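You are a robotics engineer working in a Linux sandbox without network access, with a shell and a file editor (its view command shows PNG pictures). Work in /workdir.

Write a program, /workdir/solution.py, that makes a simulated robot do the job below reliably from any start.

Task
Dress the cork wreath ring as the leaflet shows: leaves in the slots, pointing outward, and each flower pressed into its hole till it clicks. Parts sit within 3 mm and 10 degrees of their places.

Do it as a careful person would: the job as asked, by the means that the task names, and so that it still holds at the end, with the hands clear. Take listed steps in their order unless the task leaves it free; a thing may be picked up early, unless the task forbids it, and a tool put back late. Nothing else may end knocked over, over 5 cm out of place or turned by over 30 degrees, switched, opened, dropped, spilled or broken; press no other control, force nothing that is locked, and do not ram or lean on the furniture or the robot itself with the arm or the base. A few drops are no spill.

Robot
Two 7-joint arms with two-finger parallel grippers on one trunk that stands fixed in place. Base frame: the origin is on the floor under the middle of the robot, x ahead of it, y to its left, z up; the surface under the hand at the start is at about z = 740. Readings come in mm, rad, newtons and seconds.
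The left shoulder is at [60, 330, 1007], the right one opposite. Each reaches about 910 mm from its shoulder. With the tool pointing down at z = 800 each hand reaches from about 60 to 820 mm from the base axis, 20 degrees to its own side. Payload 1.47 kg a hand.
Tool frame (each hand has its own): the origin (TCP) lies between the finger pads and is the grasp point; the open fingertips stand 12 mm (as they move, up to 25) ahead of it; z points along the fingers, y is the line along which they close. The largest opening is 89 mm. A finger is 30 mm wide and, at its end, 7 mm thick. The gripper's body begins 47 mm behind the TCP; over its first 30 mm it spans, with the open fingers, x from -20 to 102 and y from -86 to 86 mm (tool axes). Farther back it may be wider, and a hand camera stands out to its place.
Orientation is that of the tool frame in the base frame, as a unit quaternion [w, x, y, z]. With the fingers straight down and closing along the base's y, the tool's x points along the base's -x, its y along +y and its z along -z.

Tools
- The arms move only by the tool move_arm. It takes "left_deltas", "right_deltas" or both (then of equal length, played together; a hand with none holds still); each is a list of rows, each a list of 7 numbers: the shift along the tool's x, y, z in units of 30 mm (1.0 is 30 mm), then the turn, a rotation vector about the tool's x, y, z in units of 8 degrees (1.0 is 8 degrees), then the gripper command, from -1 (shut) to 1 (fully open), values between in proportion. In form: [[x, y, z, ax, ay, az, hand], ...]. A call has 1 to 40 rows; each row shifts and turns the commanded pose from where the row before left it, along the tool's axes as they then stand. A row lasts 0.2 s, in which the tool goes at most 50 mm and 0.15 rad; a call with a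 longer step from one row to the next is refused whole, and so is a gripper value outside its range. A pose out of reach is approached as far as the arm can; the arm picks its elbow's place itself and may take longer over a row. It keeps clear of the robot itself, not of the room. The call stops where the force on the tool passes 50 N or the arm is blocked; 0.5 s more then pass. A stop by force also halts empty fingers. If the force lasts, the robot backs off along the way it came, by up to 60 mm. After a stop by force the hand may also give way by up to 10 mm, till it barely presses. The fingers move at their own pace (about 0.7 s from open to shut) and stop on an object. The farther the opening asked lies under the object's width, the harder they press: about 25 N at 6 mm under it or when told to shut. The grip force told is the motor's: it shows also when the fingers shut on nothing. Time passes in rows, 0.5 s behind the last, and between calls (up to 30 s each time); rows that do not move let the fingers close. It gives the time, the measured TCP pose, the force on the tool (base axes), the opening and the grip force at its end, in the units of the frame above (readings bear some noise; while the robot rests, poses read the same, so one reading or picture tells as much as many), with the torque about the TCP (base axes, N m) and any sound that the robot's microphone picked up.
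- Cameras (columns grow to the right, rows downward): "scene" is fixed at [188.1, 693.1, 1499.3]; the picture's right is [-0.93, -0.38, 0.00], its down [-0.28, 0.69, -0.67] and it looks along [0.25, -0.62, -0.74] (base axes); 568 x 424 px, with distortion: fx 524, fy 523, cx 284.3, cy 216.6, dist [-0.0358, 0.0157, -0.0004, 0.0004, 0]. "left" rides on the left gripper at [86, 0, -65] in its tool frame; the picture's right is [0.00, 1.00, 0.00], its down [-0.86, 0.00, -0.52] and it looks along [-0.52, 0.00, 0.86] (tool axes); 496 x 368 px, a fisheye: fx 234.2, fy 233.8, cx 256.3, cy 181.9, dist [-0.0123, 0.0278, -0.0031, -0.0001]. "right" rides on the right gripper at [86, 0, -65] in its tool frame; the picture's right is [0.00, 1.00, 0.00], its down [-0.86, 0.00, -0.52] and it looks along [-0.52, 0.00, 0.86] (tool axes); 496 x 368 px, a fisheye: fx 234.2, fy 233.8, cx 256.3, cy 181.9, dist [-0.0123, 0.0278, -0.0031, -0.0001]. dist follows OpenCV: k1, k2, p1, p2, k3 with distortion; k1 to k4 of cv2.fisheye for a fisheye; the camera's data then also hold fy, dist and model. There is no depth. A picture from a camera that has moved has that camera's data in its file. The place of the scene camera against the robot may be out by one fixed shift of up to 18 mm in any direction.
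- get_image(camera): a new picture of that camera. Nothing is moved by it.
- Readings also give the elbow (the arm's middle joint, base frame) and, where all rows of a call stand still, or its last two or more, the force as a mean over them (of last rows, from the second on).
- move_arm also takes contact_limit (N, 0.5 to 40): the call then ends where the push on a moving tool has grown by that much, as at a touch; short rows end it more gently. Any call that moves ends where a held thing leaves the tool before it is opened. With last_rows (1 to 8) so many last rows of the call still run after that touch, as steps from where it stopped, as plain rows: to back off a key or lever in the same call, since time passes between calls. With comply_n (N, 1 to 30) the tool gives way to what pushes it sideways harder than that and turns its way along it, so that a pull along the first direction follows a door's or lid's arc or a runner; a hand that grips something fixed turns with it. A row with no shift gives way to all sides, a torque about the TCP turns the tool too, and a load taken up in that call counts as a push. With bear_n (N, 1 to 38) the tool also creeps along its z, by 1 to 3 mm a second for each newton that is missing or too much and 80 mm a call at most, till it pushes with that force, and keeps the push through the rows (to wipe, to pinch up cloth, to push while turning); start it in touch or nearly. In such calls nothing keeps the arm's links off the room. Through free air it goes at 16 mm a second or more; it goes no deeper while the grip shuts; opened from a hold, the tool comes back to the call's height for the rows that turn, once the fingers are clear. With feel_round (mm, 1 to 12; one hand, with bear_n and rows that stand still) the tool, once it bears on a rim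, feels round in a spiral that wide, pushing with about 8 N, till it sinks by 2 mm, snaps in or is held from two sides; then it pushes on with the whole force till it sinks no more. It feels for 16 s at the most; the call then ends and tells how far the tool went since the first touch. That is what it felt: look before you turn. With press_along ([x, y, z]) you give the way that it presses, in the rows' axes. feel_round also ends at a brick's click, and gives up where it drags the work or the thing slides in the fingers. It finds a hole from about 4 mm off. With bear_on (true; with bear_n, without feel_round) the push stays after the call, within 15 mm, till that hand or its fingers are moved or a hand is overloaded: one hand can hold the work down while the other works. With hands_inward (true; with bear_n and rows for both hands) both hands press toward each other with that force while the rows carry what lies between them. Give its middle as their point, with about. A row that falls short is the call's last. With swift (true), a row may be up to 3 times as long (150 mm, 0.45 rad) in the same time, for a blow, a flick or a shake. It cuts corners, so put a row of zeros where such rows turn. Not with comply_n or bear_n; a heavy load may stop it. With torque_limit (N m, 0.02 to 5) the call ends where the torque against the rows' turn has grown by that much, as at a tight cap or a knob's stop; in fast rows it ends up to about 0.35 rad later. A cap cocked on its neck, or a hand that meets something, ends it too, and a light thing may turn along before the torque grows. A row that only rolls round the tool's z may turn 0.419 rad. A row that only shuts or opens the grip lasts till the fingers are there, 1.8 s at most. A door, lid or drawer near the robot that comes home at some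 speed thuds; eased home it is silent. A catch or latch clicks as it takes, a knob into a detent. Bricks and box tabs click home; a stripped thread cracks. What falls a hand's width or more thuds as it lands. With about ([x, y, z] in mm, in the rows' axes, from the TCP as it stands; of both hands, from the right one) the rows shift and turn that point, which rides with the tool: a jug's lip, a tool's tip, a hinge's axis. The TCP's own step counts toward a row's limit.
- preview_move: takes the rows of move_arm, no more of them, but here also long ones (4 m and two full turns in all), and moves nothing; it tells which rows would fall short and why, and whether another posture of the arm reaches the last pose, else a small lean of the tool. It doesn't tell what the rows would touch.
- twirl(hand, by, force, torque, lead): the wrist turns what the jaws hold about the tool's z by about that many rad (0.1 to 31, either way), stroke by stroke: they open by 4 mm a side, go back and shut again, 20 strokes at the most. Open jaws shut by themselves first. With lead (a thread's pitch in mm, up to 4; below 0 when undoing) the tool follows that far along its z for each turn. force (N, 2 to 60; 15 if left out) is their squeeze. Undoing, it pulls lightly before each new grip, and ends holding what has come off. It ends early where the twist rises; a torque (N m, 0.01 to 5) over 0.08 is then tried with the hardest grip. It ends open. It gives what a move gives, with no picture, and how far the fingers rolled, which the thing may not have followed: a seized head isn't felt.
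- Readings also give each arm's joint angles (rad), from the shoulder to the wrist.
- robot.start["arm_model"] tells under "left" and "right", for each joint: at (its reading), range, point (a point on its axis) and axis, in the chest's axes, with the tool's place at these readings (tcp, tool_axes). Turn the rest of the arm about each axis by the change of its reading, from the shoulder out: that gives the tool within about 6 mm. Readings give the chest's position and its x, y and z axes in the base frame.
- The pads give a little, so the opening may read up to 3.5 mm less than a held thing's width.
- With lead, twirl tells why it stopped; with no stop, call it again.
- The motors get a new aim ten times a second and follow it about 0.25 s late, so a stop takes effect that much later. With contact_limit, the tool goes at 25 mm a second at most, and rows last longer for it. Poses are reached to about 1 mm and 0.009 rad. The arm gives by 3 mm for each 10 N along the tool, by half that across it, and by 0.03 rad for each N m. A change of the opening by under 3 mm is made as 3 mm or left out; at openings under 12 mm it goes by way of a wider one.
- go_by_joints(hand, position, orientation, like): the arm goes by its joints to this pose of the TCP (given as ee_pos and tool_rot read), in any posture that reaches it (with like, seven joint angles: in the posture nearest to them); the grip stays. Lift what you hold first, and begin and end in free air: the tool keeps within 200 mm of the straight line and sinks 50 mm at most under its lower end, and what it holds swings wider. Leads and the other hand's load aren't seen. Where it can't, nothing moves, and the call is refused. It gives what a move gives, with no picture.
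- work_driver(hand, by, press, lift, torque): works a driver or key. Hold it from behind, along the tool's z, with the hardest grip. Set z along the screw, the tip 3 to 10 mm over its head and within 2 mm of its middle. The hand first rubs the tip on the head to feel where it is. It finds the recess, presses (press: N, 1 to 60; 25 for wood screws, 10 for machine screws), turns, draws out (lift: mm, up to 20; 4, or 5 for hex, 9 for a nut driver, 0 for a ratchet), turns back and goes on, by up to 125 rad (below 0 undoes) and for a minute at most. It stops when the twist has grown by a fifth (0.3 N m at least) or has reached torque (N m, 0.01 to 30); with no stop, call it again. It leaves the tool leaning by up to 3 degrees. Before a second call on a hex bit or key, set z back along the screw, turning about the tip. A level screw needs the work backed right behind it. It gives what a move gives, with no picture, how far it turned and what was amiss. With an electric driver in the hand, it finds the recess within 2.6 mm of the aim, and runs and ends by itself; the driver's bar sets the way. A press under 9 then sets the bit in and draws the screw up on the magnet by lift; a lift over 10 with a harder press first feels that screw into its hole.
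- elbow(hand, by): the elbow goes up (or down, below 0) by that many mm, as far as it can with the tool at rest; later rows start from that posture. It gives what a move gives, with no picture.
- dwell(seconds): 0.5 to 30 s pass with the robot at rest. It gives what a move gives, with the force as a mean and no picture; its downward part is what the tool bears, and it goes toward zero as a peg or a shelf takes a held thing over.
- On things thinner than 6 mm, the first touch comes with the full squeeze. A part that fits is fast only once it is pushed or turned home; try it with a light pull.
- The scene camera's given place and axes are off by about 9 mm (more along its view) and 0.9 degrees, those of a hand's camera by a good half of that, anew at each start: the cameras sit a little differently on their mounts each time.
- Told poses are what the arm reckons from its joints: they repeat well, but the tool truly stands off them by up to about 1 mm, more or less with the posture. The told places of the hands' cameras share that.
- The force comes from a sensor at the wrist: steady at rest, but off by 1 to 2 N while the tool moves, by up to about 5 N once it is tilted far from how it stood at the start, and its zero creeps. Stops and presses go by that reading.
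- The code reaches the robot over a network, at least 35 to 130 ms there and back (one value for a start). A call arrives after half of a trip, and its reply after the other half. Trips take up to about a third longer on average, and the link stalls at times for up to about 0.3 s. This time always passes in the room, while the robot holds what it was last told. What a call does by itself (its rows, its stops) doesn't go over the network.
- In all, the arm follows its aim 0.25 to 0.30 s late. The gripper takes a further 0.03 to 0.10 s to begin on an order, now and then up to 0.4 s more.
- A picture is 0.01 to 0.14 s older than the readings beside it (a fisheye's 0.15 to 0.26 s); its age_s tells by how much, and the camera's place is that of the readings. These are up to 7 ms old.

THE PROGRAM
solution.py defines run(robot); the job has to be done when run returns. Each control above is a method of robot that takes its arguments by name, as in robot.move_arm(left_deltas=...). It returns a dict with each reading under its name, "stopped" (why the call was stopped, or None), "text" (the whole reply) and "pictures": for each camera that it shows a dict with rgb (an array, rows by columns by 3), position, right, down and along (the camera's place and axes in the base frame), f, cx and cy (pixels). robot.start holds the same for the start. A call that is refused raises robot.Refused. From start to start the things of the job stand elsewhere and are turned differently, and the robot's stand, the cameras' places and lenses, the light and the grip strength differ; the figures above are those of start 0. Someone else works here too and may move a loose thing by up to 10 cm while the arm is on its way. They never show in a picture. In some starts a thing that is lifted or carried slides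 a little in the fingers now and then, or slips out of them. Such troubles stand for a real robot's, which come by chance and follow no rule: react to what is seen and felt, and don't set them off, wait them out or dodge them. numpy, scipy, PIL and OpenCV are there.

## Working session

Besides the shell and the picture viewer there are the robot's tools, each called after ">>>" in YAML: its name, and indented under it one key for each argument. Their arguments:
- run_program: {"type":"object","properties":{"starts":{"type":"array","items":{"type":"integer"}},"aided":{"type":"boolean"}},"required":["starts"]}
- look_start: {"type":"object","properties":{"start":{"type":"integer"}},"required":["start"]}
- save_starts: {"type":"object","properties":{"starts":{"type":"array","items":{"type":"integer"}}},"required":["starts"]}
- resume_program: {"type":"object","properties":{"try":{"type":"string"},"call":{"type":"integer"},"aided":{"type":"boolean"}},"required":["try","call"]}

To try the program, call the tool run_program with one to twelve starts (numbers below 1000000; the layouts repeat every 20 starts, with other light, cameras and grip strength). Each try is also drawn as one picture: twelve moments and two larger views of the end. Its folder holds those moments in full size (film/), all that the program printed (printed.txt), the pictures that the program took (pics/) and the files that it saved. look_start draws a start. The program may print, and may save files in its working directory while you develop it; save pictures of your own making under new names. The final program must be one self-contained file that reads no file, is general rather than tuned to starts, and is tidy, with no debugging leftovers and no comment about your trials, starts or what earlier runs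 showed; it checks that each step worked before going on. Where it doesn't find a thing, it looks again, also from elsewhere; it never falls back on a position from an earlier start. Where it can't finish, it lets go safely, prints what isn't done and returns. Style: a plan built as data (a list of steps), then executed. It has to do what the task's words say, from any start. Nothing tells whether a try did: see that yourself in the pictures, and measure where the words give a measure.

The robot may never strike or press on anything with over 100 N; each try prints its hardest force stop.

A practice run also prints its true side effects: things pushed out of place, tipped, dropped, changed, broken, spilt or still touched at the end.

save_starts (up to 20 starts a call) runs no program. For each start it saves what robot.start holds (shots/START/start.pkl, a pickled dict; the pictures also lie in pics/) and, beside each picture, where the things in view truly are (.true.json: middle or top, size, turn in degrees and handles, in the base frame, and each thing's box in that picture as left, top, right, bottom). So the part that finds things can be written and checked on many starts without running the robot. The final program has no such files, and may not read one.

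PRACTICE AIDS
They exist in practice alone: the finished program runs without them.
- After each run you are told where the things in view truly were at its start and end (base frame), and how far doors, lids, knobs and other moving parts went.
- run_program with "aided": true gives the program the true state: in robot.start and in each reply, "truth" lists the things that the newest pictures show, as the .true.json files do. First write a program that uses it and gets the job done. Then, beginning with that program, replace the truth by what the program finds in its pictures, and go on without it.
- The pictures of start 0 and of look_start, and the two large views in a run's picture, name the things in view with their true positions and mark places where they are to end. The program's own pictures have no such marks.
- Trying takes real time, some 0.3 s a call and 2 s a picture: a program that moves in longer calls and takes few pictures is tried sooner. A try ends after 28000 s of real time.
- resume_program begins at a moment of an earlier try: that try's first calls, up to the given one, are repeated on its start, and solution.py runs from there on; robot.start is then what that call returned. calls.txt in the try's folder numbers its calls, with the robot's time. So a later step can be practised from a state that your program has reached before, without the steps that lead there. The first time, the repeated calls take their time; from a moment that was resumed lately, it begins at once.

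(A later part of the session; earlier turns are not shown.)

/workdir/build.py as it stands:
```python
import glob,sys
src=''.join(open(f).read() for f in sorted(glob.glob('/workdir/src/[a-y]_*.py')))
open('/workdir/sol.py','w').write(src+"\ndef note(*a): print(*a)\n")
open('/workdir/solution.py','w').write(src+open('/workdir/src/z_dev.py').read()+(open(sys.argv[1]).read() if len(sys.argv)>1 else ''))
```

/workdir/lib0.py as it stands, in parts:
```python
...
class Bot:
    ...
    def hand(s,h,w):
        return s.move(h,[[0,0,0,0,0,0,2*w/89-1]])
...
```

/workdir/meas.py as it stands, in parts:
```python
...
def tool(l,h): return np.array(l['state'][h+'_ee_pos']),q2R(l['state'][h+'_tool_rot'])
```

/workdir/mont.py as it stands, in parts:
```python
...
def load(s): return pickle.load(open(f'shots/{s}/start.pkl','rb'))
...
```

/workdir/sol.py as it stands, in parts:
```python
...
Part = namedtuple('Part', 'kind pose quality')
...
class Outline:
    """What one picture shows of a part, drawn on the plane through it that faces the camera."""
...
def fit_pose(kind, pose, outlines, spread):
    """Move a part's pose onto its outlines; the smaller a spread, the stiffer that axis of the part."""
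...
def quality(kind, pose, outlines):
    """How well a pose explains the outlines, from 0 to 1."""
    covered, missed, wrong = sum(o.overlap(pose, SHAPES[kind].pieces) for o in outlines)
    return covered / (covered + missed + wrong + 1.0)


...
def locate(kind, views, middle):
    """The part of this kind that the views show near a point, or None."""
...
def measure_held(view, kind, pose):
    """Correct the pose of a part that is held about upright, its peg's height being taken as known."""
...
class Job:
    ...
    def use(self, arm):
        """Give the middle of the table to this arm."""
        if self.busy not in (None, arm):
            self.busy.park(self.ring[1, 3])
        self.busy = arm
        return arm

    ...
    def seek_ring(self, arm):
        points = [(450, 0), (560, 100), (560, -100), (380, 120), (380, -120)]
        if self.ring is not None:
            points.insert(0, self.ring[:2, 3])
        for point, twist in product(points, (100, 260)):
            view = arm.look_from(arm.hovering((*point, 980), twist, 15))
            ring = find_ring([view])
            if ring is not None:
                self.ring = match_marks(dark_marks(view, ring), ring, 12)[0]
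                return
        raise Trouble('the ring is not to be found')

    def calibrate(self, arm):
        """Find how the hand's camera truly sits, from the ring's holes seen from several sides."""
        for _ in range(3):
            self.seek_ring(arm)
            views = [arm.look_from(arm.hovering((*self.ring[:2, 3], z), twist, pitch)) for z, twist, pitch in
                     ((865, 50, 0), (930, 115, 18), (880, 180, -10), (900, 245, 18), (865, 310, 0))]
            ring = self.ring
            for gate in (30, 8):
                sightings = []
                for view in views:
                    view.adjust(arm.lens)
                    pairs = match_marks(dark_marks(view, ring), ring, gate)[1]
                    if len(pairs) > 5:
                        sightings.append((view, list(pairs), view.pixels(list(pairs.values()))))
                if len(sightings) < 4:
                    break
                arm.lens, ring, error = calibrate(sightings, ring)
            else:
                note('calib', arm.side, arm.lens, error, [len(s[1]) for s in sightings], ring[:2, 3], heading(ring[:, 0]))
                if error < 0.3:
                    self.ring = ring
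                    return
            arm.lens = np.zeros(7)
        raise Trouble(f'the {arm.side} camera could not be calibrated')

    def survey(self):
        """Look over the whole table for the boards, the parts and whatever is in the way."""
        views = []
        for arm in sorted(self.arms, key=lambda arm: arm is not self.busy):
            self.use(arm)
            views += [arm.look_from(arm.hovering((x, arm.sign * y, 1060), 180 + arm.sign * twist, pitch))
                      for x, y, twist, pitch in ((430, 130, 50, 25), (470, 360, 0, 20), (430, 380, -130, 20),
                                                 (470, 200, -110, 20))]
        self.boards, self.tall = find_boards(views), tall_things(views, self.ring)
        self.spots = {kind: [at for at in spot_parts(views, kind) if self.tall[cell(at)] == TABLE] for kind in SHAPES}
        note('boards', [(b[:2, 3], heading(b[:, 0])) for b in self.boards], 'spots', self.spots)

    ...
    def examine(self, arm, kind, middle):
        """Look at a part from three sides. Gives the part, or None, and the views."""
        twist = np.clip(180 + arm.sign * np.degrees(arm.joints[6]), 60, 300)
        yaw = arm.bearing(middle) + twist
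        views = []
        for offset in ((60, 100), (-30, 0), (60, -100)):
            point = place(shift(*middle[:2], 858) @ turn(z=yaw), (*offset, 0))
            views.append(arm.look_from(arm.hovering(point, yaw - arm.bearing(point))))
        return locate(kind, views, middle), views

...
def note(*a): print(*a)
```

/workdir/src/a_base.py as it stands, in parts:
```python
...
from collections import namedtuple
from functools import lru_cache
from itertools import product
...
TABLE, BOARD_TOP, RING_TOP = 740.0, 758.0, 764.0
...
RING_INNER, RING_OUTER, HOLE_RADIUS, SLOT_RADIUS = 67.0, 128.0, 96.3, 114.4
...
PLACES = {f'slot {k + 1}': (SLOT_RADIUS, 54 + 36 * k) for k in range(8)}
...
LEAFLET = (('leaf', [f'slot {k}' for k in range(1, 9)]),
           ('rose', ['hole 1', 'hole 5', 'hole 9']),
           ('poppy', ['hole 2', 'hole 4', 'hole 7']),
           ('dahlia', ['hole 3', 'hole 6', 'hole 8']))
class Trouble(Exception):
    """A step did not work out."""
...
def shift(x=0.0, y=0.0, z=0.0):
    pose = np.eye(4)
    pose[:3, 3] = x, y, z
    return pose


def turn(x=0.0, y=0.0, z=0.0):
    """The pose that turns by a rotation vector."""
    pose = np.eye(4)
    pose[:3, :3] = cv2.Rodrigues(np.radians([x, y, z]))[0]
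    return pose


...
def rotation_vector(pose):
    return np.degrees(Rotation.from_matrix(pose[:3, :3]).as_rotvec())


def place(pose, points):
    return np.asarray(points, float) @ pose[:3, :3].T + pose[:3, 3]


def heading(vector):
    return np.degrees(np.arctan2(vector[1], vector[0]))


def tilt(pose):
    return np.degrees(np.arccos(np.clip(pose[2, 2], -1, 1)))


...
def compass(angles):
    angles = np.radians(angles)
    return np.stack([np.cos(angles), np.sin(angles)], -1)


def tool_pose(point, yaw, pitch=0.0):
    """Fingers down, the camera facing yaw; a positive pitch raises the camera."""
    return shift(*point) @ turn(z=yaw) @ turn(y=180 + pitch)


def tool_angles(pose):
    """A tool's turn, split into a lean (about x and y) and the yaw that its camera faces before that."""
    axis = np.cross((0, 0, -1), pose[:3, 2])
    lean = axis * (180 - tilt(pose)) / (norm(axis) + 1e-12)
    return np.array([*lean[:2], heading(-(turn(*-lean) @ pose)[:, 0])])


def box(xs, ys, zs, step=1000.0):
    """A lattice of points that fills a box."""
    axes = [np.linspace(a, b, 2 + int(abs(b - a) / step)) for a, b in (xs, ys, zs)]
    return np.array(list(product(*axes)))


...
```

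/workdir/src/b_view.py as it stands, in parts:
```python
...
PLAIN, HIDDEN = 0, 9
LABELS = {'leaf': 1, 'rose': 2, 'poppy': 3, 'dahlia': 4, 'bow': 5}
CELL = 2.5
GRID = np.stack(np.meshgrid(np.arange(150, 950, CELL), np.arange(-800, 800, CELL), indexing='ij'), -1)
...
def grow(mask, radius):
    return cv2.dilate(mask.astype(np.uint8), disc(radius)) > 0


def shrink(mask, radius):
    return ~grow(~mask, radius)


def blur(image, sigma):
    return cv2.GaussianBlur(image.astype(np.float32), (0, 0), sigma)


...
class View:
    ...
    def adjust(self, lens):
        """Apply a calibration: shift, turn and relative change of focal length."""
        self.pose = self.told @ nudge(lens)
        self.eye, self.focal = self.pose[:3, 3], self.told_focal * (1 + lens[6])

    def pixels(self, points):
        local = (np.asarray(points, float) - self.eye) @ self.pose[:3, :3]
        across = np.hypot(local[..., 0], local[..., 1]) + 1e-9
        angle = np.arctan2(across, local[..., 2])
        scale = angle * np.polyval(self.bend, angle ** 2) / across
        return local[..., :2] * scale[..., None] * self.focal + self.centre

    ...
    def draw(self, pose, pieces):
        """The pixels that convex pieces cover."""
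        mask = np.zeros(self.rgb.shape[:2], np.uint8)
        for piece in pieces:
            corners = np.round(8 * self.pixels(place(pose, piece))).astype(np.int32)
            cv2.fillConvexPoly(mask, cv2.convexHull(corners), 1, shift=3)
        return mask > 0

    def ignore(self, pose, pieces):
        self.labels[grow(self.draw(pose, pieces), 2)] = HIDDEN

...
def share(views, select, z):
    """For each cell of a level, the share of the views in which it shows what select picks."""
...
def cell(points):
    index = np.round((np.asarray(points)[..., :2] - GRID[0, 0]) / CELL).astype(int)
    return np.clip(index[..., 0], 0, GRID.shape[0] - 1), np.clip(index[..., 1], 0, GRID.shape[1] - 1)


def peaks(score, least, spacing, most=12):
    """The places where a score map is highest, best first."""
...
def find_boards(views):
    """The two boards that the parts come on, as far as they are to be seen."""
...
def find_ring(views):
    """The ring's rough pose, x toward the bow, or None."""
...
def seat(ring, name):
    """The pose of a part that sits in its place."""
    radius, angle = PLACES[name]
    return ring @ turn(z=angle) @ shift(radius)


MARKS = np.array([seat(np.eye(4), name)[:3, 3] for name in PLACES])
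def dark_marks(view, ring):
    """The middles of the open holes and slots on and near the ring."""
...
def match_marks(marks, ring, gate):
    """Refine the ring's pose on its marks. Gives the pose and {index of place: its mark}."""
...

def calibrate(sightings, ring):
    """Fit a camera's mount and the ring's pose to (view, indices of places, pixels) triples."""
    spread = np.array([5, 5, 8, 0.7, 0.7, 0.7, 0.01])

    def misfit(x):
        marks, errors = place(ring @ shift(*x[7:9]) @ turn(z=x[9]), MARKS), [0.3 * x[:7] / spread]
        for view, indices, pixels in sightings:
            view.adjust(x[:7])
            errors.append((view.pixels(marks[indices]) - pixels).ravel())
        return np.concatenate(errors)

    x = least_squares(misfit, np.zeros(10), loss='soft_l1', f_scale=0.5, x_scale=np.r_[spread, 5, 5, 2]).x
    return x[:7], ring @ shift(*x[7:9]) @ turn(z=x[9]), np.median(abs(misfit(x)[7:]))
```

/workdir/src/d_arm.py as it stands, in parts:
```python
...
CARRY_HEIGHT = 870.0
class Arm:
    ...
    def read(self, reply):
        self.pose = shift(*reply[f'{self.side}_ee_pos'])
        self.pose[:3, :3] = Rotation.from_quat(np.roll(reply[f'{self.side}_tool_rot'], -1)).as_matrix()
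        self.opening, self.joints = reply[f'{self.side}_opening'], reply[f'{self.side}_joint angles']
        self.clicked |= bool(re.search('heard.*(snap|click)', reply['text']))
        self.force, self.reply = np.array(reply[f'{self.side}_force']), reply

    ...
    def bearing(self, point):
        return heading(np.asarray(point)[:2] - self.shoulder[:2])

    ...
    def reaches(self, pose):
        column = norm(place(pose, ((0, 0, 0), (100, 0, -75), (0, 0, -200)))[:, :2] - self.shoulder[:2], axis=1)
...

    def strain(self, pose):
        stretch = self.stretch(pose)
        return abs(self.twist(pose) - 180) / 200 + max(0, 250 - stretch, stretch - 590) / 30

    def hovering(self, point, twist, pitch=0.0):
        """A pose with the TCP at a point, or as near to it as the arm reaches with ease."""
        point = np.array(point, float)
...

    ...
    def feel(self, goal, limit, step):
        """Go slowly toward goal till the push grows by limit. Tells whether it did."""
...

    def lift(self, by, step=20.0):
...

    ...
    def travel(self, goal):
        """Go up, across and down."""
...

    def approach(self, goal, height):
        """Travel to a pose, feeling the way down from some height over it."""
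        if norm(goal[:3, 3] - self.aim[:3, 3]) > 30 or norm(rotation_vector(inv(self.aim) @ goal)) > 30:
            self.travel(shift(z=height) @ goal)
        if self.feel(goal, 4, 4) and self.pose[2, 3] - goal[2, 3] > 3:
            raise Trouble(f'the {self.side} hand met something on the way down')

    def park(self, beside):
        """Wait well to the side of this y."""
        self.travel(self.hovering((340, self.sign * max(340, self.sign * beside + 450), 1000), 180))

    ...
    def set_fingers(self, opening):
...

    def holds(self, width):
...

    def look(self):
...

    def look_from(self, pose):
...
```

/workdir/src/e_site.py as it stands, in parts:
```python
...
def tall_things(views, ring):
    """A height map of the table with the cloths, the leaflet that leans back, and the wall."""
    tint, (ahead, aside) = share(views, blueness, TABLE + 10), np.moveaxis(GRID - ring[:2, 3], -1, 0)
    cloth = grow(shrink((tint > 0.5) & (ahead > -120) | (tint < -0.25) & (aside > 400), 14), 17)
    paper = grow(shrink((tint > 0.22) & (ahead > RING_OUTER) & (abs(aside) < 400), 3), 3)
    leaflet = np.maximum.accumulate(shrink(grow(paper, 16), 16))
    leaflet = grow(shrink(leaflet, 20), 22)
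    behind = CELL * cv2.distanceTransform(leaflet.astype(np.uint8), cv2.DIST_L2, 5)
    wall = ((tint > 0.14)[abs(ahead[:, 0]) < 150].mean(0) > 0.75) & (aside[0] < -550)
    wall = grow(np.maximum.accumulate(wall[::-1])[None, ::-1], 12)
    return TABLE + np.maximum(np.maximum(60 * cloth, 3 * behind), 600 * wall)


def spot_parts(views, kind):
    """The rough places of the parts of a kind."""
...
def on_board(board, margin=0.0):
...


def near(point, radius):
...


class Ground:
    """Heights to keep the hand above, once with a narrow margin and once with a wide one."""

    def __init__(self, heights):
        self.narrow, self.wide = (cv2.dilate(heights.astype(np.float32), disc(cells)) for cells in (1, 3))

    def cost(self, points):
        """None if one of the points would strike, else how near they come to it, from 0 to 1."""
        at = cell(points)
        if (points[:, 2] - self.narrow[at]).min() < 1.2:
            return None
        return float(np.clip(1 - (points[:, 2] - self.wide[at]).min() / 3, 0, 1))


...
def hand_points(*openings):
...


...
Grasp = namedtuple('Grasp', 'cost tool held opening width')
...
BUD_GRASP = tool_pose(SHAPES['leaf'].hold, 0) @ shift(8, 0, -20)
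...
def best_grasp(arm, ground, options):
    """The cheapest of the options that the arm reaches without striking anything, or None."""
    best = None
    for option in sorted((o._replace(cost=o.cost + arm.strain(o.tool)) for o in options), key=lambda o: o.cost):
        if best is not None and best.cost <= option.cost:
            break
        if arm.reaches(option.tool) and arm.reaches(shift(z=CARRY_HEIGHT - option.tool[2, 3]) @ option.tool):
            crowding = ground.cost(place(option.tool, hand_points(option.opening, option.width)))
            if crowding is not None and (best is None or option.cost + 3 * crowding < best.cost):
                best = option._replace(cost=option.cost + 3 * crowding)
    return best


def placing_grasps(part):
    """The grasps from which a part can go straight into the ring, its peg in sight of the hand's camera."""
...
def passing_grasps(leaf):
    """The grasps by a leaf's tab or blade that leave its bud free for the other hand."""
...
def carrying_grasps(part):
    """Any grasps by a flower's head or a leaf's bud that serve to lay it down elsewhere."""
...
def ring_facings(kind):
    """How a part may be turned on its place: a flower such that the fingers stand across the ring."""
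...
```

```bash
cd /workdir; cat > src/f_job.py <<'EOF'


# ---------------------------------------------------------------- the table as it is known

@dataclass(eq=False)
class Loose:
    """A part that has been spotted, and how often it was passed over."""
    kind: str
    middle: np.ndarray
    snags: int = 0


class Site:
    """Both arms, and what they have seen of the table."""

    def __init__(self, robot):
        self.arms, self.busy = [Arm(robot, side) for side in ('left', 'right')], None
        self.ring, self.boards, self.tall = None, [], np.full(GRID.shape[:2], TABLE)
        self.loose, self.filled = [], {}

    def use(self, arm):
        """Give the middle of the table to this arm."""
        if self.busy not in (None, arm):
            self.busy.park(0 if self.ring is None else self.ring[1, 3])
        self.busy = arm
        return arm

    def other(self, arm):
        return self.arms[arm is self.arms[0]]

    def seek_ring(self, arm):
        """Look for the ring from above: where it was last, then elsewhere."""
        points = [(470, 0), (560, 100), (560, -80), (400, 120), (400, -100)]
        for point, twist in product(points if self.ring is None else [self.ring[:2, 3]] + points, (100, 260)):
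            view = arm.look_from(arm.hovering((*point, 1000), twist, 15))
            ring = find_ring([view])
            if ring is not None:
                ring = match_leaves(view, ring, [name for name, kind in self.filled.items() if kind == 'leaf'])
                self.ring = match_marks(dark_marks(view, ring), ring, 12)[0]
                note('ring', self.ring[:2, 3], heading(self.ring[:, 0]))
                return
        raise Trouble('the ring is not to be found')

    def calibrate(self, arm):
        """Find how the hand's camera truly sits, from the ring's holes seen from several sides."""
        arm.lens = np.zeros(7)
        self.seek_ring(self.use(arm))
        views = [arm.look_from(arm.hovering((*self.ring[:2, 3], z), twist, pitch)) for z, twist, pitch in
                 ((870, 50, 0), (930, 115, 18), (880, 180, -10), (900, 245, 18), (870, 310, 0))]
        ring, lens = self.ring, arm.lens
        for gate in (30, 8):
            sightings = []
            for view in views:
                view.adjust(lens)
                pairs = match_marks(dark_marks(view, ring), ring, gate)[1]
                if len(pairs) > 5:
                    sightings.append((view, list(pairs), view.pixels(list(pairs.values()))))
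            if len(sightings) < 4:
                raise Trouble(f'the {arm.side} camera saw too little of the ring')
            lens, ring, error = calibrate(sightings, ring)
        note('calib', arm.side, lens, error, [len(s[1]) for s in sightings], ring[:2, 3], heading(ring[:, 0]))
        if error > 0.3:
            raise Trouble(f'the views of the {arm.side} camera do not agree')
        arm.lens, self.ring = lens, ring

    def look_for_loose(self, arm, pose):
        """A view in which the parts that sit in the ring do not count."""
        view = arm.look_from(pose)
        for name, kind in self.filled.items():
            view.ignore(seat(self.ring, name), SHAPES[kind].pieces)
        return view

    def survey(self):
        """Look over the whole table for the boards, the parts and whatever is in the way."""
        views, (x, y) = [], self.ring[:2, 3]
        for arm in sorted(self.arms, key=lambda arm: arm is not self.busy):
            self.use(arm)
            for ahead, aside, twist, pitch in ((-30, 110, 50, 25), (10, 360, 0, 20), (-30, 400, -130, 20),
                                               (10, 170, -110, 20)):
                point = (np.clip(x, 440, 560) + ahead, np.clip(y, -80, 100) + arm.sign * aside, 1060)
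                views.append(self.look_for_loose(arm, arm.hovering(point, 180 + arm.sign * twist, pitch)))
        self.boards, self.tall = find_boards(views), tall_things(views, self.ring)
        self.loose = [Loose(kind, middle, 2 * (self.tall[cell(middle)] > TABLE))
                      for kind in SHAPES for middle in spot_parts(views, kind)]
        note('loose', [(s.kind[0], s.middle[:2].round(), s.snags) for s in self.loose])

    def heights(self, loose, with_ring=True):
        """A height map of the table with these loose parts on it."""
        heights = self.tall.copy()

        def stand(area, top):
            heights[area] = np.maximum(heights[area], top)

        for board in self.boards:
            stand(on_board(board), BOARD_TOP)
        if with_ring:
            stand(near(self.ring[:, 3], RING_OUTER + 1) & ~near(self.ring[:, 3], RING_INNER - 1), RING_TOP)
            for name, kind in self.filled.items():
                spots = (((0, 0, 16), 8), ((20, 0, 14), 14), ((42, 0, 14), 14)) if kind == 'leaf' else (((0, 0, 38), 24),)
                for point, radius in spots:
                    stand(near(place(seat(self.ring, name), point), radius), RING_TOP + point[2])
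        for spot in loose:
            radius, top = (34, 778) if spot.kind == 'leaf' else (25, 797)
            stand(near(spot.middle, radius), top)
        return heights

    def surroundings(self, part, views):
        """The ground round a part, as close views show it."""
        middle, pieces = place(part.pose, SHAPES[part.kind].middle), SHAPES[part.kind].pieces
        flowers = [Loose(kind, at) for kind in SHAPES if kind != 'leaf' for at in spot_parts(views, kind)]
        flowers = [spot for spot in flowers if 25 < norm((spot.middle - middle)[:2]) < 110]
        heights = self.heights(flowers + [spot for spot in self.loose if norm((spot.middle - middle)[:2]) > 100])
        leaves = share(views, lambda view: (view.labels == LABELS['leaf']) & ~grow(view.draw(part.pose, pieces), 5), 763)
        leaves = grow(shrink(leaves > 0.55, 1), 2) & near(middle, 110)
        heights[leaves] = np.maximum(heights[leaves], 778)
        return Ground(heights)

    def examine(self, arm, spot):
        """Look at a part from three sides. Gives the part, or None, and the views."""
        arm.asked, ground = 89, Ground(self.tall)
        now = 180 + arm.sign * np.degrees(arm.joints[6])
        for spacing, twist in product((1.0, 0.7, 0.4), sorted(range(60, 301, 30), key=lambda twist: abs(twist - now))):
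            yaw = arm.bearing(spot.middle) + twist
            points = place(shift(*spot.middle[:2], CARRY_HEIGHT) @ turn(z=yaw),
                           spacing * np.array([(60, 100, 0), (-30, 0, 0), (60, -100, 0)]))
            poses = [tool_pose(point, yaw) for point in points]
            if all(arm.reaches(pose) and ground.cost(place(pose, hand_points(89))) == 0 for pose in poses):
                views = [self.look_for_loose(arm, pose) for pose in poses]
                part = locate(spot.kind, views, spot.middle)
                return (part if part and part.quality > 0.7 else None), views
        return None, []

    def sight(self, view, name):
        """A place on the ring as a close view shows it, or None if the view does not bear it out."""
        ring, pairs = match_marks(dark_marks(view, self.ring), self.ring, 12)
        index = list(PLACES).index(name)
        if name.startswith('slot'):
            pairs.pop(index, None)
            found = len(pairs) > 3 and sum(norm(MARKS[k] - MARKS[index]) < 100 for k in pairs) > 1
        else:
            seated = [place(seat(ring, other), (30, 0, 9)) for other, kind in self.filled.items() if kind == 'leaf']
            labels = view.labels_at(np.reshape(seated, (-1, 3)))
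            found = index in pairs and (labels == PLAIN).sum() <= (labels == LABELS['leaf']).sum()
        if not found:
            return None
        self.ring = ring
        weights = (10 + norm(MARKS[list(pairs)] - MARKS[index], axis=1)) ** -4.0
        return shift(*np.average(list(pairs.values()) - place(ring, MARKS[list(pairs)]), 0, weights)) @ seat(ring, name)

    def inspect(self):
        """See that every part is still in its place; a place without its part counts as open again."""
        arm = self.use(self.busy)
        arm.asked = 89
        self.seek_ring(arm)
        views = [arm.look(), arm.look_from(arm.hovering((*self.ring[:2, 3], 1000), 200, 15))]
        for name, kind in list(self.filled.items()):
            patch = box((22, 44), (-6, 6), (9, 9), 3) if kind == 'leaf' else box((-15, 15), (-15, 15), (26, 26), 5)
            labels = np.concatenate([view.labels_at(place(seat(self.ring, name), patch)) for view in views])
            if (labels == LABELS[kind]).sum() <= (labels == PLAIN).sum() / (1 if kind == 'leaf' else 3):
                note('MISSING', name)
                del self.filled[name]
EOF
cat > src/g_job.py <<'EOF'


# ---------------------------------------------------------------- the handling

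# Where the peg is set down on one try after another, from where the place is seen.
DITHER = ((0, 0), (0, 0), (0.8, 0), (-0.8, 0), (0, 0.7), (0, -0.7), (1.7, 0), (-1.7, 0))

# The turns in which a part may be laid down, the handiest first.
LEAF_LAYINGS = [turn(y=18), turn(y=8) @ turn(x=180), turn(x=90), turn(x=-90)]
FLOWER_LAYINGS = [turn(y=side * angle) for angle in (54, 70, 88, 120) for side in (1, -1)]


class Job(Site):
    def get_ready(self):
        for arm in self.arms:
            arm.park(50)

    def put(self, kind, name):
        """Bring a part of this kind into its place, unless there is one."""
        if name not in self.filled:
            self.insert(self.fetch(kind, name), name)

    def recover(self):
        """Free both hands and look anew."""
        self.let_go()
        self.seek_ring(self.use(self.busy or self.arms[0]))
        if all(arm.lens.any() for arm in self.arms):
            self.survey()

    def let_go(self):
        for arm in sorted(self.arms, key=lambda arm: arm is not self.busy):
            if arm.load and arm.opening > 1.5:
                self.lay_down(self.use(arm))
            arm.load = None
            arm.lift(max(0, CARRY_HEIGHT - arm.aim[2, 3]))
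            arm.set_fingers(89)

    def stand_clear(self):
        self.let_go()
        for arm in self.arms:
            arm.park(0 if self.ring is None else self.ring[1, 3])

    # -- taking a part

    def fetch(self, kind, name):
        """Take a loose part of this kind, ready for its place. Gives the arm that holds it."""
        for _ in range(14):
            spots = [spot for spot in self.loose if spot.kind == kind and spot.snags < 3]
            if not spots:
                break
            spot = min(spots, key=self.rank)
            arm = self.use(self.arms[int(spot.middle[1] < self.ring[1, 3])])
            part, views = self.examine(arm, spot)
            if part is None:
                note('none', spot.middle)
                spot.snags = 3
                continue
            spot.middle, ground = place(part.pose, SHAPES[kind].middle), self.surroundings(part, views)
            grasp, taker = best_grasp(arm, ground, placing_grasps(part)), arm
            note('part', kind, part.pose[:3, 3], tilt(part.pose), part.pose[2, 1], heading(part.pose[:, 0 if kind == 'leaf' else 2]), part.quality, grasp and (grasp.cost, tool_angles(grasp.tool)))
            if grasp is None:
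                spot.snags += 1
                if min(spots, key=self.rank) is not spot:
                    continue
                grasp, taker = best_grasp(arm, ground, carrying_grasps(part)), None
            if grasp is None and kind == 'leaf':
                grasp, taker = best_grasp(arm, ground, passing_grasps(part)), self.other(arm)
            if grasp is None:
                note('NO GRASP')
                continue
            held = grasp.held if taker is arm else inv(BUD_GRASP)
            if taker and not self.facings(taker, kind, held, seat(self.ring, name)):
                self.drag_ring(taker, kind, held, name)
                spot.snags = max(0, spot.snags - 1)
                continue
            self.grip(arm, part, grasp)
            self.loose.remove(spot)
            if taker is None:
                self.lay_down(arm)
                continue
            if taker is not arm:
                self.pass_over(arm, taker)
            return taker
        raise Trouble(f'no {kind} could be taken')

    def rank(self, spot):
        """Parts that lie on the ring come first, then those on the boards; awkward ones come last."""
        on_ring = norm((spot.middle - self.ring[:3, 3])[:2]) < RING_OUTER + 30
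        return spot.snags - 1.5 * on_ring - 0.2 * any(on_board(board, -20)[cell(spot.middle)] for board in self.boards)

    def grip(self, arm, part, grasp):
        arm.set_fingers(grasp.opening)
        view = arm.look_from(shift(z=35) @ grasp.tool)
        outline = Outline(view, part.kind, place(part.pose, SHAPES[part.kind].middle))
        note('still', quality(part.kind, part.pose, [outline]), tool_angles(grasp.tool), grasp.cost)
        if quality(part.kind, part.pose, [outline]) < 0.6:
            raise Trouble(f'the {part.kind} is no longer where it was')
        arm.lower(grasp.tool)
        arm.set_fingers(grasp.width - 7)
        off = (inv(arm.pose) @ grasp.tool)[:3, 3]
        note('grip', arm.opening, arm.force, off)
        if not arm.holds(grasp.width):
            arm.set_fingers(grasp.opening)
            raise Trouble(f'the fingers did not shut on the {part.kind} as they should')
        arm.load = part.kind, shift(off[0], 0, off[2]) @ grasp.held
        arm.lift(22, 8)
        if not arm.holds(grasp.width):
            raise Trouble(f'the {part.kind} slipped out')

    def pass_over(self, giver, taker):
        """Hand a leaf over above the table, so that the taker gets it by the bud."""
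        kind, held = giver.load
        axes = np.array([held[2, :3], BUD_GRASP[:3, 2], BUD_GRASP[:3, 0]])
        half = np.arccos(np.clip(axes[0] @ axes[1], -1, 1)) / 2
        wanted = [(0, -arm.sign * np.sin(half), -np.cos(half)) for arm in (giver, taker)] + [(0, 0, 1)]
        leaf = shift(np.clip(self.ring[0, 3], 430, 530), self.ring[1, 3] / 2, 940)
        leaf[:3, :3] = Rotation.align_vectors(wanted, axes, [1, 1, half > 1.2])[0].as_matrix()
        width = giver.opening
        giver.travel(leaf @ inv(held))
        try:
            taker.asked = 32
            taker.travel(leaf @ BUD_GRASP @ shift(z=-110))
            taker.move(leaf @ BUD_GRASP @ shift(z=-30))
            note('pass', giver.joints, taker.joints, giver.opening, taker.look() and '')
            if not giver.holds(width):
                raise Trouble('the leaf slipped out')
            taker.feel(leaf @ BUD_GRASP, 3, 2)
            taker.set_fingers(SHAPES[kind].width - 7)
            off = (inv(taker.pose) @ leaf @ BUD_GRASP)[:3, 3]
            note('passed', off, taker.opening, taker.force, giver.force, taker.look() and '')
            if not taker.holds(SHAPES[kind].width):
                taker.set_fingers(32)
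                raise Trouble('the other hand did not get the leaf')
            giver.set_fingers(20)
            giver.load, taker.load = None, (kind, shift(off[0], 0, off[2]) @ inv(BUD_GRASP))
        finally:
            empty, self.busy = (taker, giver) if giver.load else (giver, taker)
            empty.move(empty.aim @ shift(z=-110))
            empty.park(self.ring[1, 3])

    def lay_down(self, arm):
        """Lay the held part on a free patch of a board, if possible so that it is easy to take again."""
        kind, held = arm.load
        shape, width, heights = SHAPES[kind], round(arm.opening), self.heights(self.loose)
        ground, room = Ground(heights), elbow_room(heights == BOARD_TOP)
        handy = np.minimum(room, 50) - abs(norm(GRID - arm.shoulder[:2], axis=-1) - 440) / 20
        pose = next(self.layings(arm, ground, peaks(handy * (room > 28), 0, 45, 8), width), None)
        if pose is None:
            raise Trouble(f'there is no room to lay the {kind} down')
        arm.travel(shift(z=25) @ pose @ inv(held))
        arm.feel(shift(z=-8) @ pose @ inv(held), 2, 1.5)
        note('laid', place(pose, shape.middle), tilt(pose), heading(pose[:, 2]), (arm.pose @ held)[2, 3] - pose[2, 3])
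        arm.set_fingers(width + 14)
        arm.load = None
        self.loose.insert(0, Loose(kind, place(pose, shape.middle)))
        arm.move(arm.aim @ shift(z=-35), 12)

    def layings(self, arm, ground, patches, width):
        """Poses in which the arm can lay its part on one of the patches, the best first."""
        kind, held = arm.load
        shape, rests = SHAPES[kind], LEAF_LAYINGS if kind == 'leaf' else FLOWER_LAYINGS
        for choosy, rest, patch in product((True, False), rests, patches):
            if tilt(rest @ inv(held)) < 125:
                continue
            rest = rest @ inv(shift(*shape.middle))
            height = BOARD_TOP - place(rest, np.vstack([*shape.pieces, shape.peg]))[:, 2].min()
            options = []
            for yaw in range(0, 360, 30):
                pose = shift(*patch, height) @ turn(z=yaw) @ rest
                laying = best_grasp(arm, ground, [Grasp(0, pose @ inv(held), held, width + 14, width)])
                taking = best_grasp(arm, ground, placing_grasps(Part(kind, pose, 1))) if choosy and laying else laying
                if taking:
                    options.append((laying.cost + taking.cost, yaw, pose))
            if options:
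                yield min(options)[2]

    # -- the ring

    def facings(self, arm, kind, held, target):
        """The turns on a place in which the arm reaches it, the easiest first."""
        tools = [(target @ facing @ inv(held), facing) for facing in ring_facings(kind)]
        return [facing for tool, facing in sorted(tools, key=lambda pair: arm.strain(pair[0])) if arm.works_at(tool)]

    def drag_ring(self, arm, kind, held, name):
        """Hook a hand into the ring and draw it as little as will bring the places within reach."""
        heights, centre = self.heights(self.loose, with_ring=False), self.ring[:2, 3]
        limits = [(room, min(least, room[cell(centre)] - 2)) for room, least in
                  ((elbow_room(heights == TABLE), RING_OUTER + 6), (elbow_room(heights <= BOARD_TOP), RING_OUTER + 46))]
        front = min([board.pose[0, 3] for board in self.boards], default=centre[0]) - 80
        spare = 15 * compass(arm.bearing(centre))

        def serves(move, names):
            path, ring = cell(centre + np.linspace(0, 1, 8)[:, None] * move), shift(*(move + spare)) @ self.ring
            return (centre[0] + move[0] > front and all(room[path].min() >= least for room, least in limits)
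                    and all(self.facings(arm, kind, held, seat(ring, other)) for other in names))

        moves = sorted(box((-160, 60), (-140, 140), (0, 0), 9.9)[::2, :2], key=norm)
        wanted = [[other for other in PLACES if other[:4] == name[:4] and other not in self.filled], [name]]
        move = next((move for names in wanted for move in moves if serves(move, names)), None)
        if move is None:
            raise Trouble(f'{name} cannot be brought within reach')
        way = np.r_[compass(heading(move)), 0]
        hooks = [tool_pose((*centre, TABLE + 32) + 30 * way, heading(move) + side) for side in (90, -90)]
        hook = min(hooks, key=self.use(arm).strain)
        arm.travel(shift(z=CARRY_HEIGHT - hook[2, 3]) @ hook)
        arm.set_fingers(0)
        try:
            arm.lower(hook)
            arm.feel(shift(*(norm(move) + 22) * way) @ hook, 12, 5)
            note('drag', move, arm.pose[:2, 3] - hook[:2, 3], arm.force)
            arm.move(shift(*-20 * way) @ arm.aim)
        finally:
            arm.lift(CARRY_HEIGHT - arm.aim[2, 3])
        arm.asked = 89
        self.seek_ring(arm)

    # -- putting a part in

    def line_up(self, arm, name):
        """Hover beside a place and see it and the held part together. Gives the pose that the part is to have."""
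        for back, high, lost in ((0, 0, False), (5, 6, False), (0, 0, True), (5, 6, False), (10, 14, False)):
            if lost:
                self.seek_ring(arm)
            kind, held = arm.load
            facings = self.facings(arm, kind, held, seat(self.ring, name))
            if not facings:
                raise Trouble(f'{name} is out of reach')
            hover = shift((-15 if kind == 'leaf' else 4) + back, 0, high + 11 - SHAPES[kind].peg[2])
            goal = seat(self.ring, name) @ facings[0] @ hover @ inv(held)
            if norm(goal[:3, 3] - arm.aim[:3, 3]) > 35:
                arm.travel(shift(z=30) @ goal)
            arm.lower(goal)
            if not arm.holds(SHAPES[kind].width):
                raise Trouble(f'the {kind} slipped out')
            view = arm.look()
            target, pose = self.sight(view, name), measure_held(view, kind, view.tool @ held)
            if pose is not None:
                arm.load = kind, inv(view.tool) @ pose
                change = inv(held) @ arm.load[1]
                note('held', place(change, SHAPES[kind].peg) - SHAPES[kind].peg, rotation_vector(change))
            if target is not None and pose is not None:
                return target @ facings[0]
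            note('UNSEEN', target is None, pose is None)
        raise Trouble(f'{name} and the {arm.load[0]} could not be lined up')

    def insert(self, arm, name):
        kind = arm.load[0]
        shape, depth = SHAPES[kind], -SHAPES[kind].peg[2]

        def height():
            return (arm.pose @ arm.load[1] @ (*shape.peg, 1))[2] - RING_TOP

        def push(limit, most):
            """Gives how far the part sank."""
            before = height()
            arm.feel(shift(z=-min(most, before + depth + 3)) @ arm.aim, limit, 0.8)
            note('  push', limit, place(inv(target) @ arm.pose @ arm.load[1], shape.peg), arm.force, arm.clicked)
            return before - height()

        arm.clicked = False
        for attempt, dither in enumerate(DITHER):
            target = self.line_up(arm, name)
            note('try', name, attempt)
            arm.move(target @ shift(*dither, depth + height()) @ inv(arm.load[1]))
            push(3, 32)
            while -8 < height() < 1.5 and push(6, 8) > 0.5:
                pass
            if height() <= -8:
                break
            # The peg stands on the ring's top, which shows how low it hangs in the hand.
            if attempt == 0 or height() > 0:
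                arm.load = kind, inv(arm.pose) @ shift(z=-height()) @ arm.pose @ arm.load[1]
            arm.lift(11 - height())
        else:
            raise Trouble(f'the {kind} does not go into {name}')
        for limit in (5, 8) if kind == 'leaf' else (8, 13, 20):
            if not (height() < 1 - depth if kind == 'leaf' else arm.clicked):
                push(limit, 7)
        arm.set_fingers(shape.width + 12)
        arm.load = None
        arm.lift(50)
        if kind != 'leaf' and not arm.clicked:
            self.press_home(arm, target)
        self.check(arm.look(), kind, target)
        self.filled[name] = kind

    def press_home(self, arm, target):
        """Press on a flower with the shut fingertips till it clicks."""
        over = tool_pose(place(target, (0, 0, 80)), tool_angles(arm.aim)[2])
        arm.move(shift(z=25) @ over)
        arm.set_fingers(0)
        arm.move(over)
        for limit in (12, 22, 34):
            if not arm.clicked:
                arm.feel(shift(z=-27) @ over, limit, 1)
                note('  home', limit, arm.pose[2, 3], arm.force, arm.clicked)
        arm.move(shift(z=25) @ over)
        arm.set_fingers(89)
        if not arm.clicked:
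            raise Trouble('the flower did not click')

    @staticmethod
    def check(view, kind, target):
        """See that a part sits in its place."""
        outlines = [Outline(view, kind, place(target, SHAPES[kind].middle))]
        pose = fit_pose(kind, target, outlines, np.array([9, 9, 0.02, 0.02, 0.02, 9 if kind == 'leaf' else 0.02]))
        error = inv(target) @ pose
        note('check', error[:3, 3], rotation_vector(error), quality(kind, pose, outlines))
        far = norm(error[:3, 3]) > (3 if kind == 'leaf' else 6) or norm(rotation_vector(error)) > 9
        if far or quality(kind, pose, outlines) < 0.6:
            raise Trouble(f'the {kind} does not sit in its place')


# ---------------------------------------------------------------- the plan

Step = namedtuple('Step', 'action arguments', defaults=[()])
TRIES = 4


def opening_steps(job):
    return [Step(job.get_ready), *(Step(job.calibrate, (arm,)) for arm in job.arms), Step(job.survey)]


def dressing_steps(job):
    """The leaflet's steps. After each the wreath is inspected, and whatever is missing is put in again."""
    steps, puts = [], []
    for kind, names in LEAFLET:
        # Awkward leaves come last and by the right hand, so the places nearest to it are kept for them.
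        names = sorted(names, key=lambda name: -norm(seat(job.ring, name)[:3, 3] - job.arms[1].shoulder))
        new = [Step(job.put, (kind, name)) for name in names]
        puts += new
        steps += new + [Step(job.inspect)] + puts
    return steps


def execute(job, step):
    """Do a step, looking anew after each trouble. Tells whether it worked."""
    for attempt in range(TRIES):
        try:
            if attempt:
                job.recover()
            step.action(*step.arguments)
            return True
        except Trouble as trouble:
            note('TROUBLE', step.action.__name__, trouble)
            print(f'{step.action.__name__}: {trouble}')
    return False


def run(robot):
    job = Job(robot)
    if all(execute(job, step) for step in opening_steps(job)):
        for step in dressing_steps(job):
            execute(job, step)
    execute(job, Step(job.stand_clear))
    missing = [f'{kind} in {name}' for kind, names in LEAFLET for name in names if name not in job.filled]
    print('Not done: ' + ', '.join(missing) if missing else 'The wreath is dressed.')
EOF
python3 - <<'EOF'
p='/workdir/src/d_arm.py'; s=open(p).read()
a=s.index("    def approach("); b=s.index("    def park(")
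s=s[:a]+'''    def lower(self, goal):
        """Feel the way down to a pose."""
        if self.feel(goal, 4, 4) and self.pose[2, 3] - goal[2, 3] > 3:
            raise Trouble(f'the {self.side} hand met something on the way down')

'''+s[b:]
s=s.replace('''    def strain(self''','''    def works_at(self, pose):
        return self.reaches(pose) and self.reaches(shift(z=CARRY_HEIGHT - pose[2, 3]) @ pose)

    def strain(self''')
open(p,'w').write(s)
p='/workdir/src/e_site.py'; s=open(p).read()
s=s.replace("if arm.reaches(option.tool) and arm.reaches(shift(z=CARRY_HEIGHT - option.tool[2, 3]) @ option.tool):","if arm.works_at(option.tool):")
s=s.replace('''class Ground:''','''def elbow_room(free):
    """For each cell, how far it is to the nearest one that is not free."""
    return CELL * cv2.distanceTransform(free.astype(np.uint8), cv2.DIST_L2, 5)


class Ground:''')
s=s.replace('''    leaflet = grow(shrink(leaflet, 20), 22)
    behind = CELL * cv2.distanceTransform(leaflet.astype(np.uint8), cv2.DIST_L2, 5)
''','''    behind = elbow_room(grow(shrink(leaflet, 20), 22))
''')
open(p,'w').write(s)
p='/workdir/src/b_view.py'; s=open(p).read()
s=s.replace('''    def ignore(self''','''    def labels_at(self, points):
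        return np.pad(self.labels, 1, constant_values=HIDDEN)[tuple(
            np.clip(np.round(self.pixels(points)[:, ::-1]).astype(int) + 1, 0, np.add(self.labels.shape, 1)).T)]

    def ignore(self''')
s=s.replace('''def calibrate(sightings''','''def match_leaves(view, ring, names):
    """Refine the ring's pose on the leaves that sit in the named slots."""
    if len(names) < 3:
        return ring
    blades = np.vstack([place(seat(np.eye(4), name), box((16, 44), (-7, 7), (9, 9), 7)) for name in names])
    green = blur(view.labels == LABELS['leaf'], 2.5)
    poses = [ring @ shift(x, y) @ turn(z=yaw) for x, y, yaw in box((-4, 4), (-4, 4), (-15, 15), 1.01)]
    at = view.pixels([place(pose, blades) for pose in poses]).astype(np.float32)
    return poses[cv2.remap(green, at, None, cv2.INTER_LINEAR).sum(1).argmax()]


def calibrate(sightings''')
open(p,'w').write(s)
p='/workdir/src/a_base.py'; s=open(p).read()
s=s.replace("from functools import","from dataclasses import dataclass\nfrom functools import")
open(p,'w').write(s)
EOF
cat > tail1.py <<'EOF'

def run(robot):
    """hand-over test"""
    job=Job(robot); L,R=job.arms
    job.get_ready()
    for arm in job.arms: job.calibrate(arm)
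    job.survey()
    ts=[t for t in robot.start['truth'] if 'leaf' in t['name'] and t['tilt']>60]
    note(ts)
    job.loose=[s for s in job.loose if s.kind!='leaf' or any(norm(s.middle[:2]-t['centre'][:2])<25 for t in ts)]
    for st in dressing_steps(job)[8-len(ts):8]: st.action(*st.arguments)
    job.stand_clear()
EOF
python3 build.py tail1.py; python3 -c "
import sol; print(sol.box((-160, 60), (-140, 140), (0, 0), 9.9)[::2, :2][:3], sol.tool_angles(sol.tool_pose((0,0,0),40,20)))"
```

```text
[[-160.         -140.        ]
 [-160.         -130.34482759]
 [-160.         -120.68965517]] [-12.85575219  15.32088886  40.        ]
```

>>> run_program:
  starts: [0,17]
  aided: true

```text
start 0: the program ran to its end; ended at 190 s after 121 calls; force stops 0; side effects: none; picture: runs/014_start0/film.png
truly, at the start (base frame, mm): cork wreath ring middle [405.0, -29.0, 757.0], turned -19.0 degrees; leaf pick middle [315.0, 350.0, 759.0], turned -90.0 degrees; leaf pick middle [293.0, 219.0, 759.0], turned -46.0 degrees; leaf pick middle [517.0, 406.0, 754.0], turned -70.0 degrees; leaf pick middle [375.0, 243.0, 759.0], turned -90.0 degrees; leaf pick middle [435.0, 350.0, 759.0], turned -90.0 degrees; leaf pick middle [435.0, 243.0, 759.0], turned -90.0 degrees; leaf pick middle [568.0, 266.0, 751.0], turned -89.0 degrees; leaf pick middle [510.0, 233.0, 759.0], turned -177.0 degrees; paper rose middle [276.0, -360.0, 765.0], turned 29.0 degrees; paper poppy middle [538.0, -252.0, 756.0], turned 81.0 degrees; paper dahlia middle [387.0, -512.0, 765.0], turned 149.0 degrees; paper poppy middle [273.0, -518.0, 765.0], turned -143.0 degrees; paper rose middle [273.0, -258.0, 756.0], turned -140.0 degrees; paper dahlia middle [405.0, -350.0,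 769.0], turned 110.0 degrees; paper poppy middle [480.0, -425.0, 769.0], turned 150.0 degrees
truly, at the end (base frame, mm): cork wreath ring middle [405.0, -29.0, 757.0], turned -19.0 degrees; leaf pick middle [315.0, 350.0, 759.0], turned -90.0 degrees; leaf pick middle [293.0, 219.0, 759.0], turned -46.0 degrees; leaf pick middle [517.0, 406.0, 754.0], turned -70.0 degrees; leaf pick middle [375.0, 243.0, 759.0], turned -90.0 degrees; leaf pick middle [435.0, 350.0, 759.0], turned -90.0 degrees; leaf pick middle [435.0, 243.0, 759.0], turned -90.0 degrees; leaf pick middle [271.0, -70.0, 765.0], turned -163.0 degrees; leaf pick middle [510.0, 233.0, 759.0], turned -177.0 degrees; paper rose middle [276.0, -360.0, 765.0], turned 29.0 degrees; paper poppy middle [538.0, -252.0, 756.0], turned 81.0 degrees; paper dahlia middle [387.0, -512.0, 765.0], turned 149.0 degrees; paper poppy middle [273.0, -518.0, 765.0], turned -143.0 degrees; paper rose middle [273.0, -258.0, 756.0], turned -140.0 degrees; paper dahlia middle [405.0, -350.0, 769.0], turned 110.0 degrees; paper poppy middle [480.0, -425.0, 769.0], turned 150.0 degrees

start 17: the program ran to its end; ended at 208 s after 124 calls; force stops 0; side effects: none; picture: runs/014_start17/film.png
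truly, at the start (base frame, mm): cork wreath ring middle [580.0, 50.0, 757.0], turned 161.0 degrees; leaf pick middle [455.0, 424.0, 759.0], turned -85.0 degrees; leaf pick middle [465.0, 318.0, 759.0], turned -85.0 degrees; leaf pick middle [521.0, 527.0, 747.0], turned 2.0 degrees; leaf pick middle [400.0, 329.0, 753.0], turned 81.0 degrees; leaf pick middle [575.0, 436.0, 759.0], turned -85.0 degrees; leaf pick middle [585.0, 329.0, 759.0], turned -85.0 degrees; leaf pick middle [662.0, 474.0, 754.0], turned -137.0 degrees; leaf pick middle [645.0, 335.0, 759.0], turned -85.0 degrees; paper rose middle [446.0, -383.0, 756.0], turned 170.0 degrees; paper poppy middle [689.0, -165.0, 756.0], turned -151.0 degrees; paper dahlia middle [480.0, -250.0, 769.0], turned -10.0 degrees; paper poppy middle [551.0, -395.0, 765.0], turned 126.0 degrees; paper rose middle [480.0, -175.0, 769.0], turned 70.0 degrees; paper dahlia middle [555.0, -250.0, 769.0], turned 110.0 degrees; paper poppy middle [689.0, -356.0, 756.0], turned -155.0 degrees
truly, at the end (base frame, mm): cork wreath ring middle [580.0, 50.0, 757.0], turned 161.0 degrees; leaf pick middle [455.0, 424.0, 759.0], turned -85.0 degrees; leaf pick middle [465.0, 318.0, 759.0], turned -85.0 degrees; leaf pick middle [521.0, 527.0, 747.0], turned 2.0 degrees; leaf pick middle [497.0, -63.0, 765.0], turned -125.0 degrees; leaf pick middle [575.0, 436.0, 759.0], turned -85.0 degrees; leaf pick middle [585.0, 329.0, 759.0], turned -85.0 degrees; leaf pick middle [662.0, 474.0, 754.0], turned -137.0 degrees; leaf pick middle [645.0, 335.0, 759.0], turned -85.0 degrees; paper rose middle [446.0, -383.0, 756.0], turned 170.0 degrees; paper poppy middle [689.0, -165.0, 756.0], turned -151.0 degrees; paper dahlia middle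 [480.0, -250.0, 769.0], turned -10.0 degrees; paper poppy middle [551.0, -395.0, 765.0], turned 126.0 degrees; paper rose middle [480.0, -175.0, 769.0], turned 70.0 degrees; paper dahlia middle [555.0, -250.0, 769.0], turned 110.0 degrees; paper poppy middle [689.0, -356.0, 756.0], turned -155.0 degrees
```

```bash
cd /workdir; for d in runs/014*; do echo $d; cut -c1-330 $d/log.txt; grep -v "as much as was asked" $d/stops.txt | cut -c1-250; done
```

```text
runs/014_start0
14s p0 ring [403.3 -21.8] -109.41
32s p5 calib left [-3.9 -2.0 -9.3 0.1 -0.2 -0.3 0.0] 0.13 (16 15 13 16 15) [404.5 -28.2] -109.13
41s p6 ring [412.8 -26.9] -109.51
58s p11 calib right [1.5 2.5 8.7 -0.1 0.3 -0.5 0.0] 0.14 (17 17 15 17 15) [406.0 -28.4] -109.07
98s p19 board [405.0 290.0] 0.00 0.69
98s p19 board [407.5 -350.0] 0.00 0.80
98s p19 loose ((l [518.0 402.0] 0) (l [435.0 240.0] 0) (l [375.0 240.0] 0) (l [292.0 215.0] 0) (l [435.0 348.0] 0) (l [508.0 232.0] 0) (l [312.0 348.0] 0) (l [562.0 265.0] 0) (r [275.0 -360.0] 0) (r [480.0 -350.0] 0) (r [270.0 -258.0] 0) (p [480.0 -430.0] 0) (p [542.0 -250.0] 0) (p [262.0 -530.0] 0) (p [575.0 525.0] 2) (p [628.0
98s p19 (name:leaf pick centre:(568.00 266.00 751.00) size:(65.00 29.00 28.00) yaw:-89.00 tilt:172 foot_top_z:(733.00 770.00))
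112s p22 part leaf [567.6 292.8 753.1] 173.04 0.01 -89.63 0.93 None
118s p23 still 0.97 [6.9 0.7 90.4] 0.43
122s p23 grip 2.90 [0.1 0.5 2.5] [-0.2 0.4 1.1]
125s p23 REFUSED it found no way there; nothing moved [430.0 14.2 939.8] [-90.0 -0.0 -90.0]
141s p24 pass (-0.16 0.26 0.38 2.44 1.71 1.40 0.44) (-0.78 0.29 0.84 2.46 1.50 1.36 -2.66) 2.90 
146s p25 passed [0.2 -0.4 0.3] 14.00 [-0.4 -0.4 0.2] [0.1 0.1 -0.5] 
153s p25 REFUSED it found no way there; nothing moved [318.3 -55.1 870.0] [-0.0 0.0 -163.1]
162s p26 held [-3.3 -1.0 -0.2] [-0.0 2.0 0.5]
162s p26 try slot 8 0
166s p26   push 3 [-0.6 -0.5 2.4] [0.4 -0.1 0.7] False
169s p27 held [2.5 0.4 -0.0] [0.0 -0.0 -0.0]
169s p27 try slot 8 1
178s p27   push 3 [0.3 0.5 -12.1] [0.4 0.3 0.6] False
180s p28 check [1.0 0.3 0.0] [-0.0 -0.0 -0.6] 1.00
runs/014_start17
14s p0 ring [586.2 39.5] 71.12
32s p5 calib left [4.8 0.8 0.7 -0.7 0.7 -0.3 0.0] 0.14 (17 16 16 16 16) [580.6 49.3] 71.44
43s p6 ring [575.5 41.3] 71.77
61s p11 calib right [-6.5 0.3 6.9 0.1 -0.3 0.1 0.0] 0.12 (17 17 15 16 16) [580.4 48.7] 71.50
101s p19 board [550.0 372.5] 6.00 0.78
101s p19 board [555.0 -250.0] 0.00 0.82
101s p19 loose ((l [465.0 315.0] 0) (l [645.0 330.0] 0) (l [585.0 325.0] 0) (l [575.0 432.0] 0) (l [455.0 420.0] 0) (l [660.0 470.0] 0) (l [525.0 522.0] 0) (l [398.0 315.0] 0) (r [630.0 -252.0] 0) (r [480.0 -178.0] 0) (r [448.0 -390.0] 0) (p [692.0 -355.0] 0) (p [692.0 -165.0] 0) (p [550.0 -402.0] 0) (p [785.0 650.0] 2) (d [405.
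101s p19 (name:leaf pick centre:(400.00 329.00 753.00) size:(65.00 29.00 28.00) yaw:81.00 tilt:90 foot_top_z:(731.00 776.00))
117s p22 part leaf [398.0 304.5 746.2] 90.30 -0.97 81.32 0.94 None
126s p23 still 0.89 [-9.9 1.2 -98.8] 2.40
130s p23 grip 3.40 [-0.4 0.1 0.2] [0.5 -0.5 0.7]
133s p23 REFUSED it found no way there; nothing moved [499.7 45.6 969.7] [-45.0 -0.0 -0.0]
150s p24 pass (2.08 -1.14 -1.48 2.19 -0.67 0.73 -2.29) (-0.03 0.18 0.41 1.99 0.90 0.89 0.24) 3.40 
156s p25 passed [-0.1 0.4 0.5] 14.40 [1.6 1.3 0.8] [-1.5 -0.6 -1.2] 
169s p26 held [-1.1 0.9 0.1] [0.0 -1.0 2.5]
169s p26 try slot 4 0
175s p26   push 3 [0.2 0.0 1.9] [-0.2 0.3 0.2] False
178s p27 held [1.9 0.1 0.1] [-0.0 -1.0 -0.5]
178s p27 try slot 4 1
184s p27   push 3 [-0.3 0.1 -0.9] [0.0 -0.1 -0.1] False
186s p27   push 6 [-0.8 0.0 -1.7] [-0.1 0.1 -0.2] False
190s p27   push 6 [-0.4 -0.3 -9.6] [-0.1 0.0 0.2] False
193s p27   push 5 [-0.3 -0.2 -12.0] [0.2 -0.3 0.3] False
195s p27   push 8 [-0.5 -0.1 -12.1] [0.7 -0.6 0.1] False
198s p28 check [0.7 0.0 0.0] [0.0 -0.0 1.2] 0.99
```

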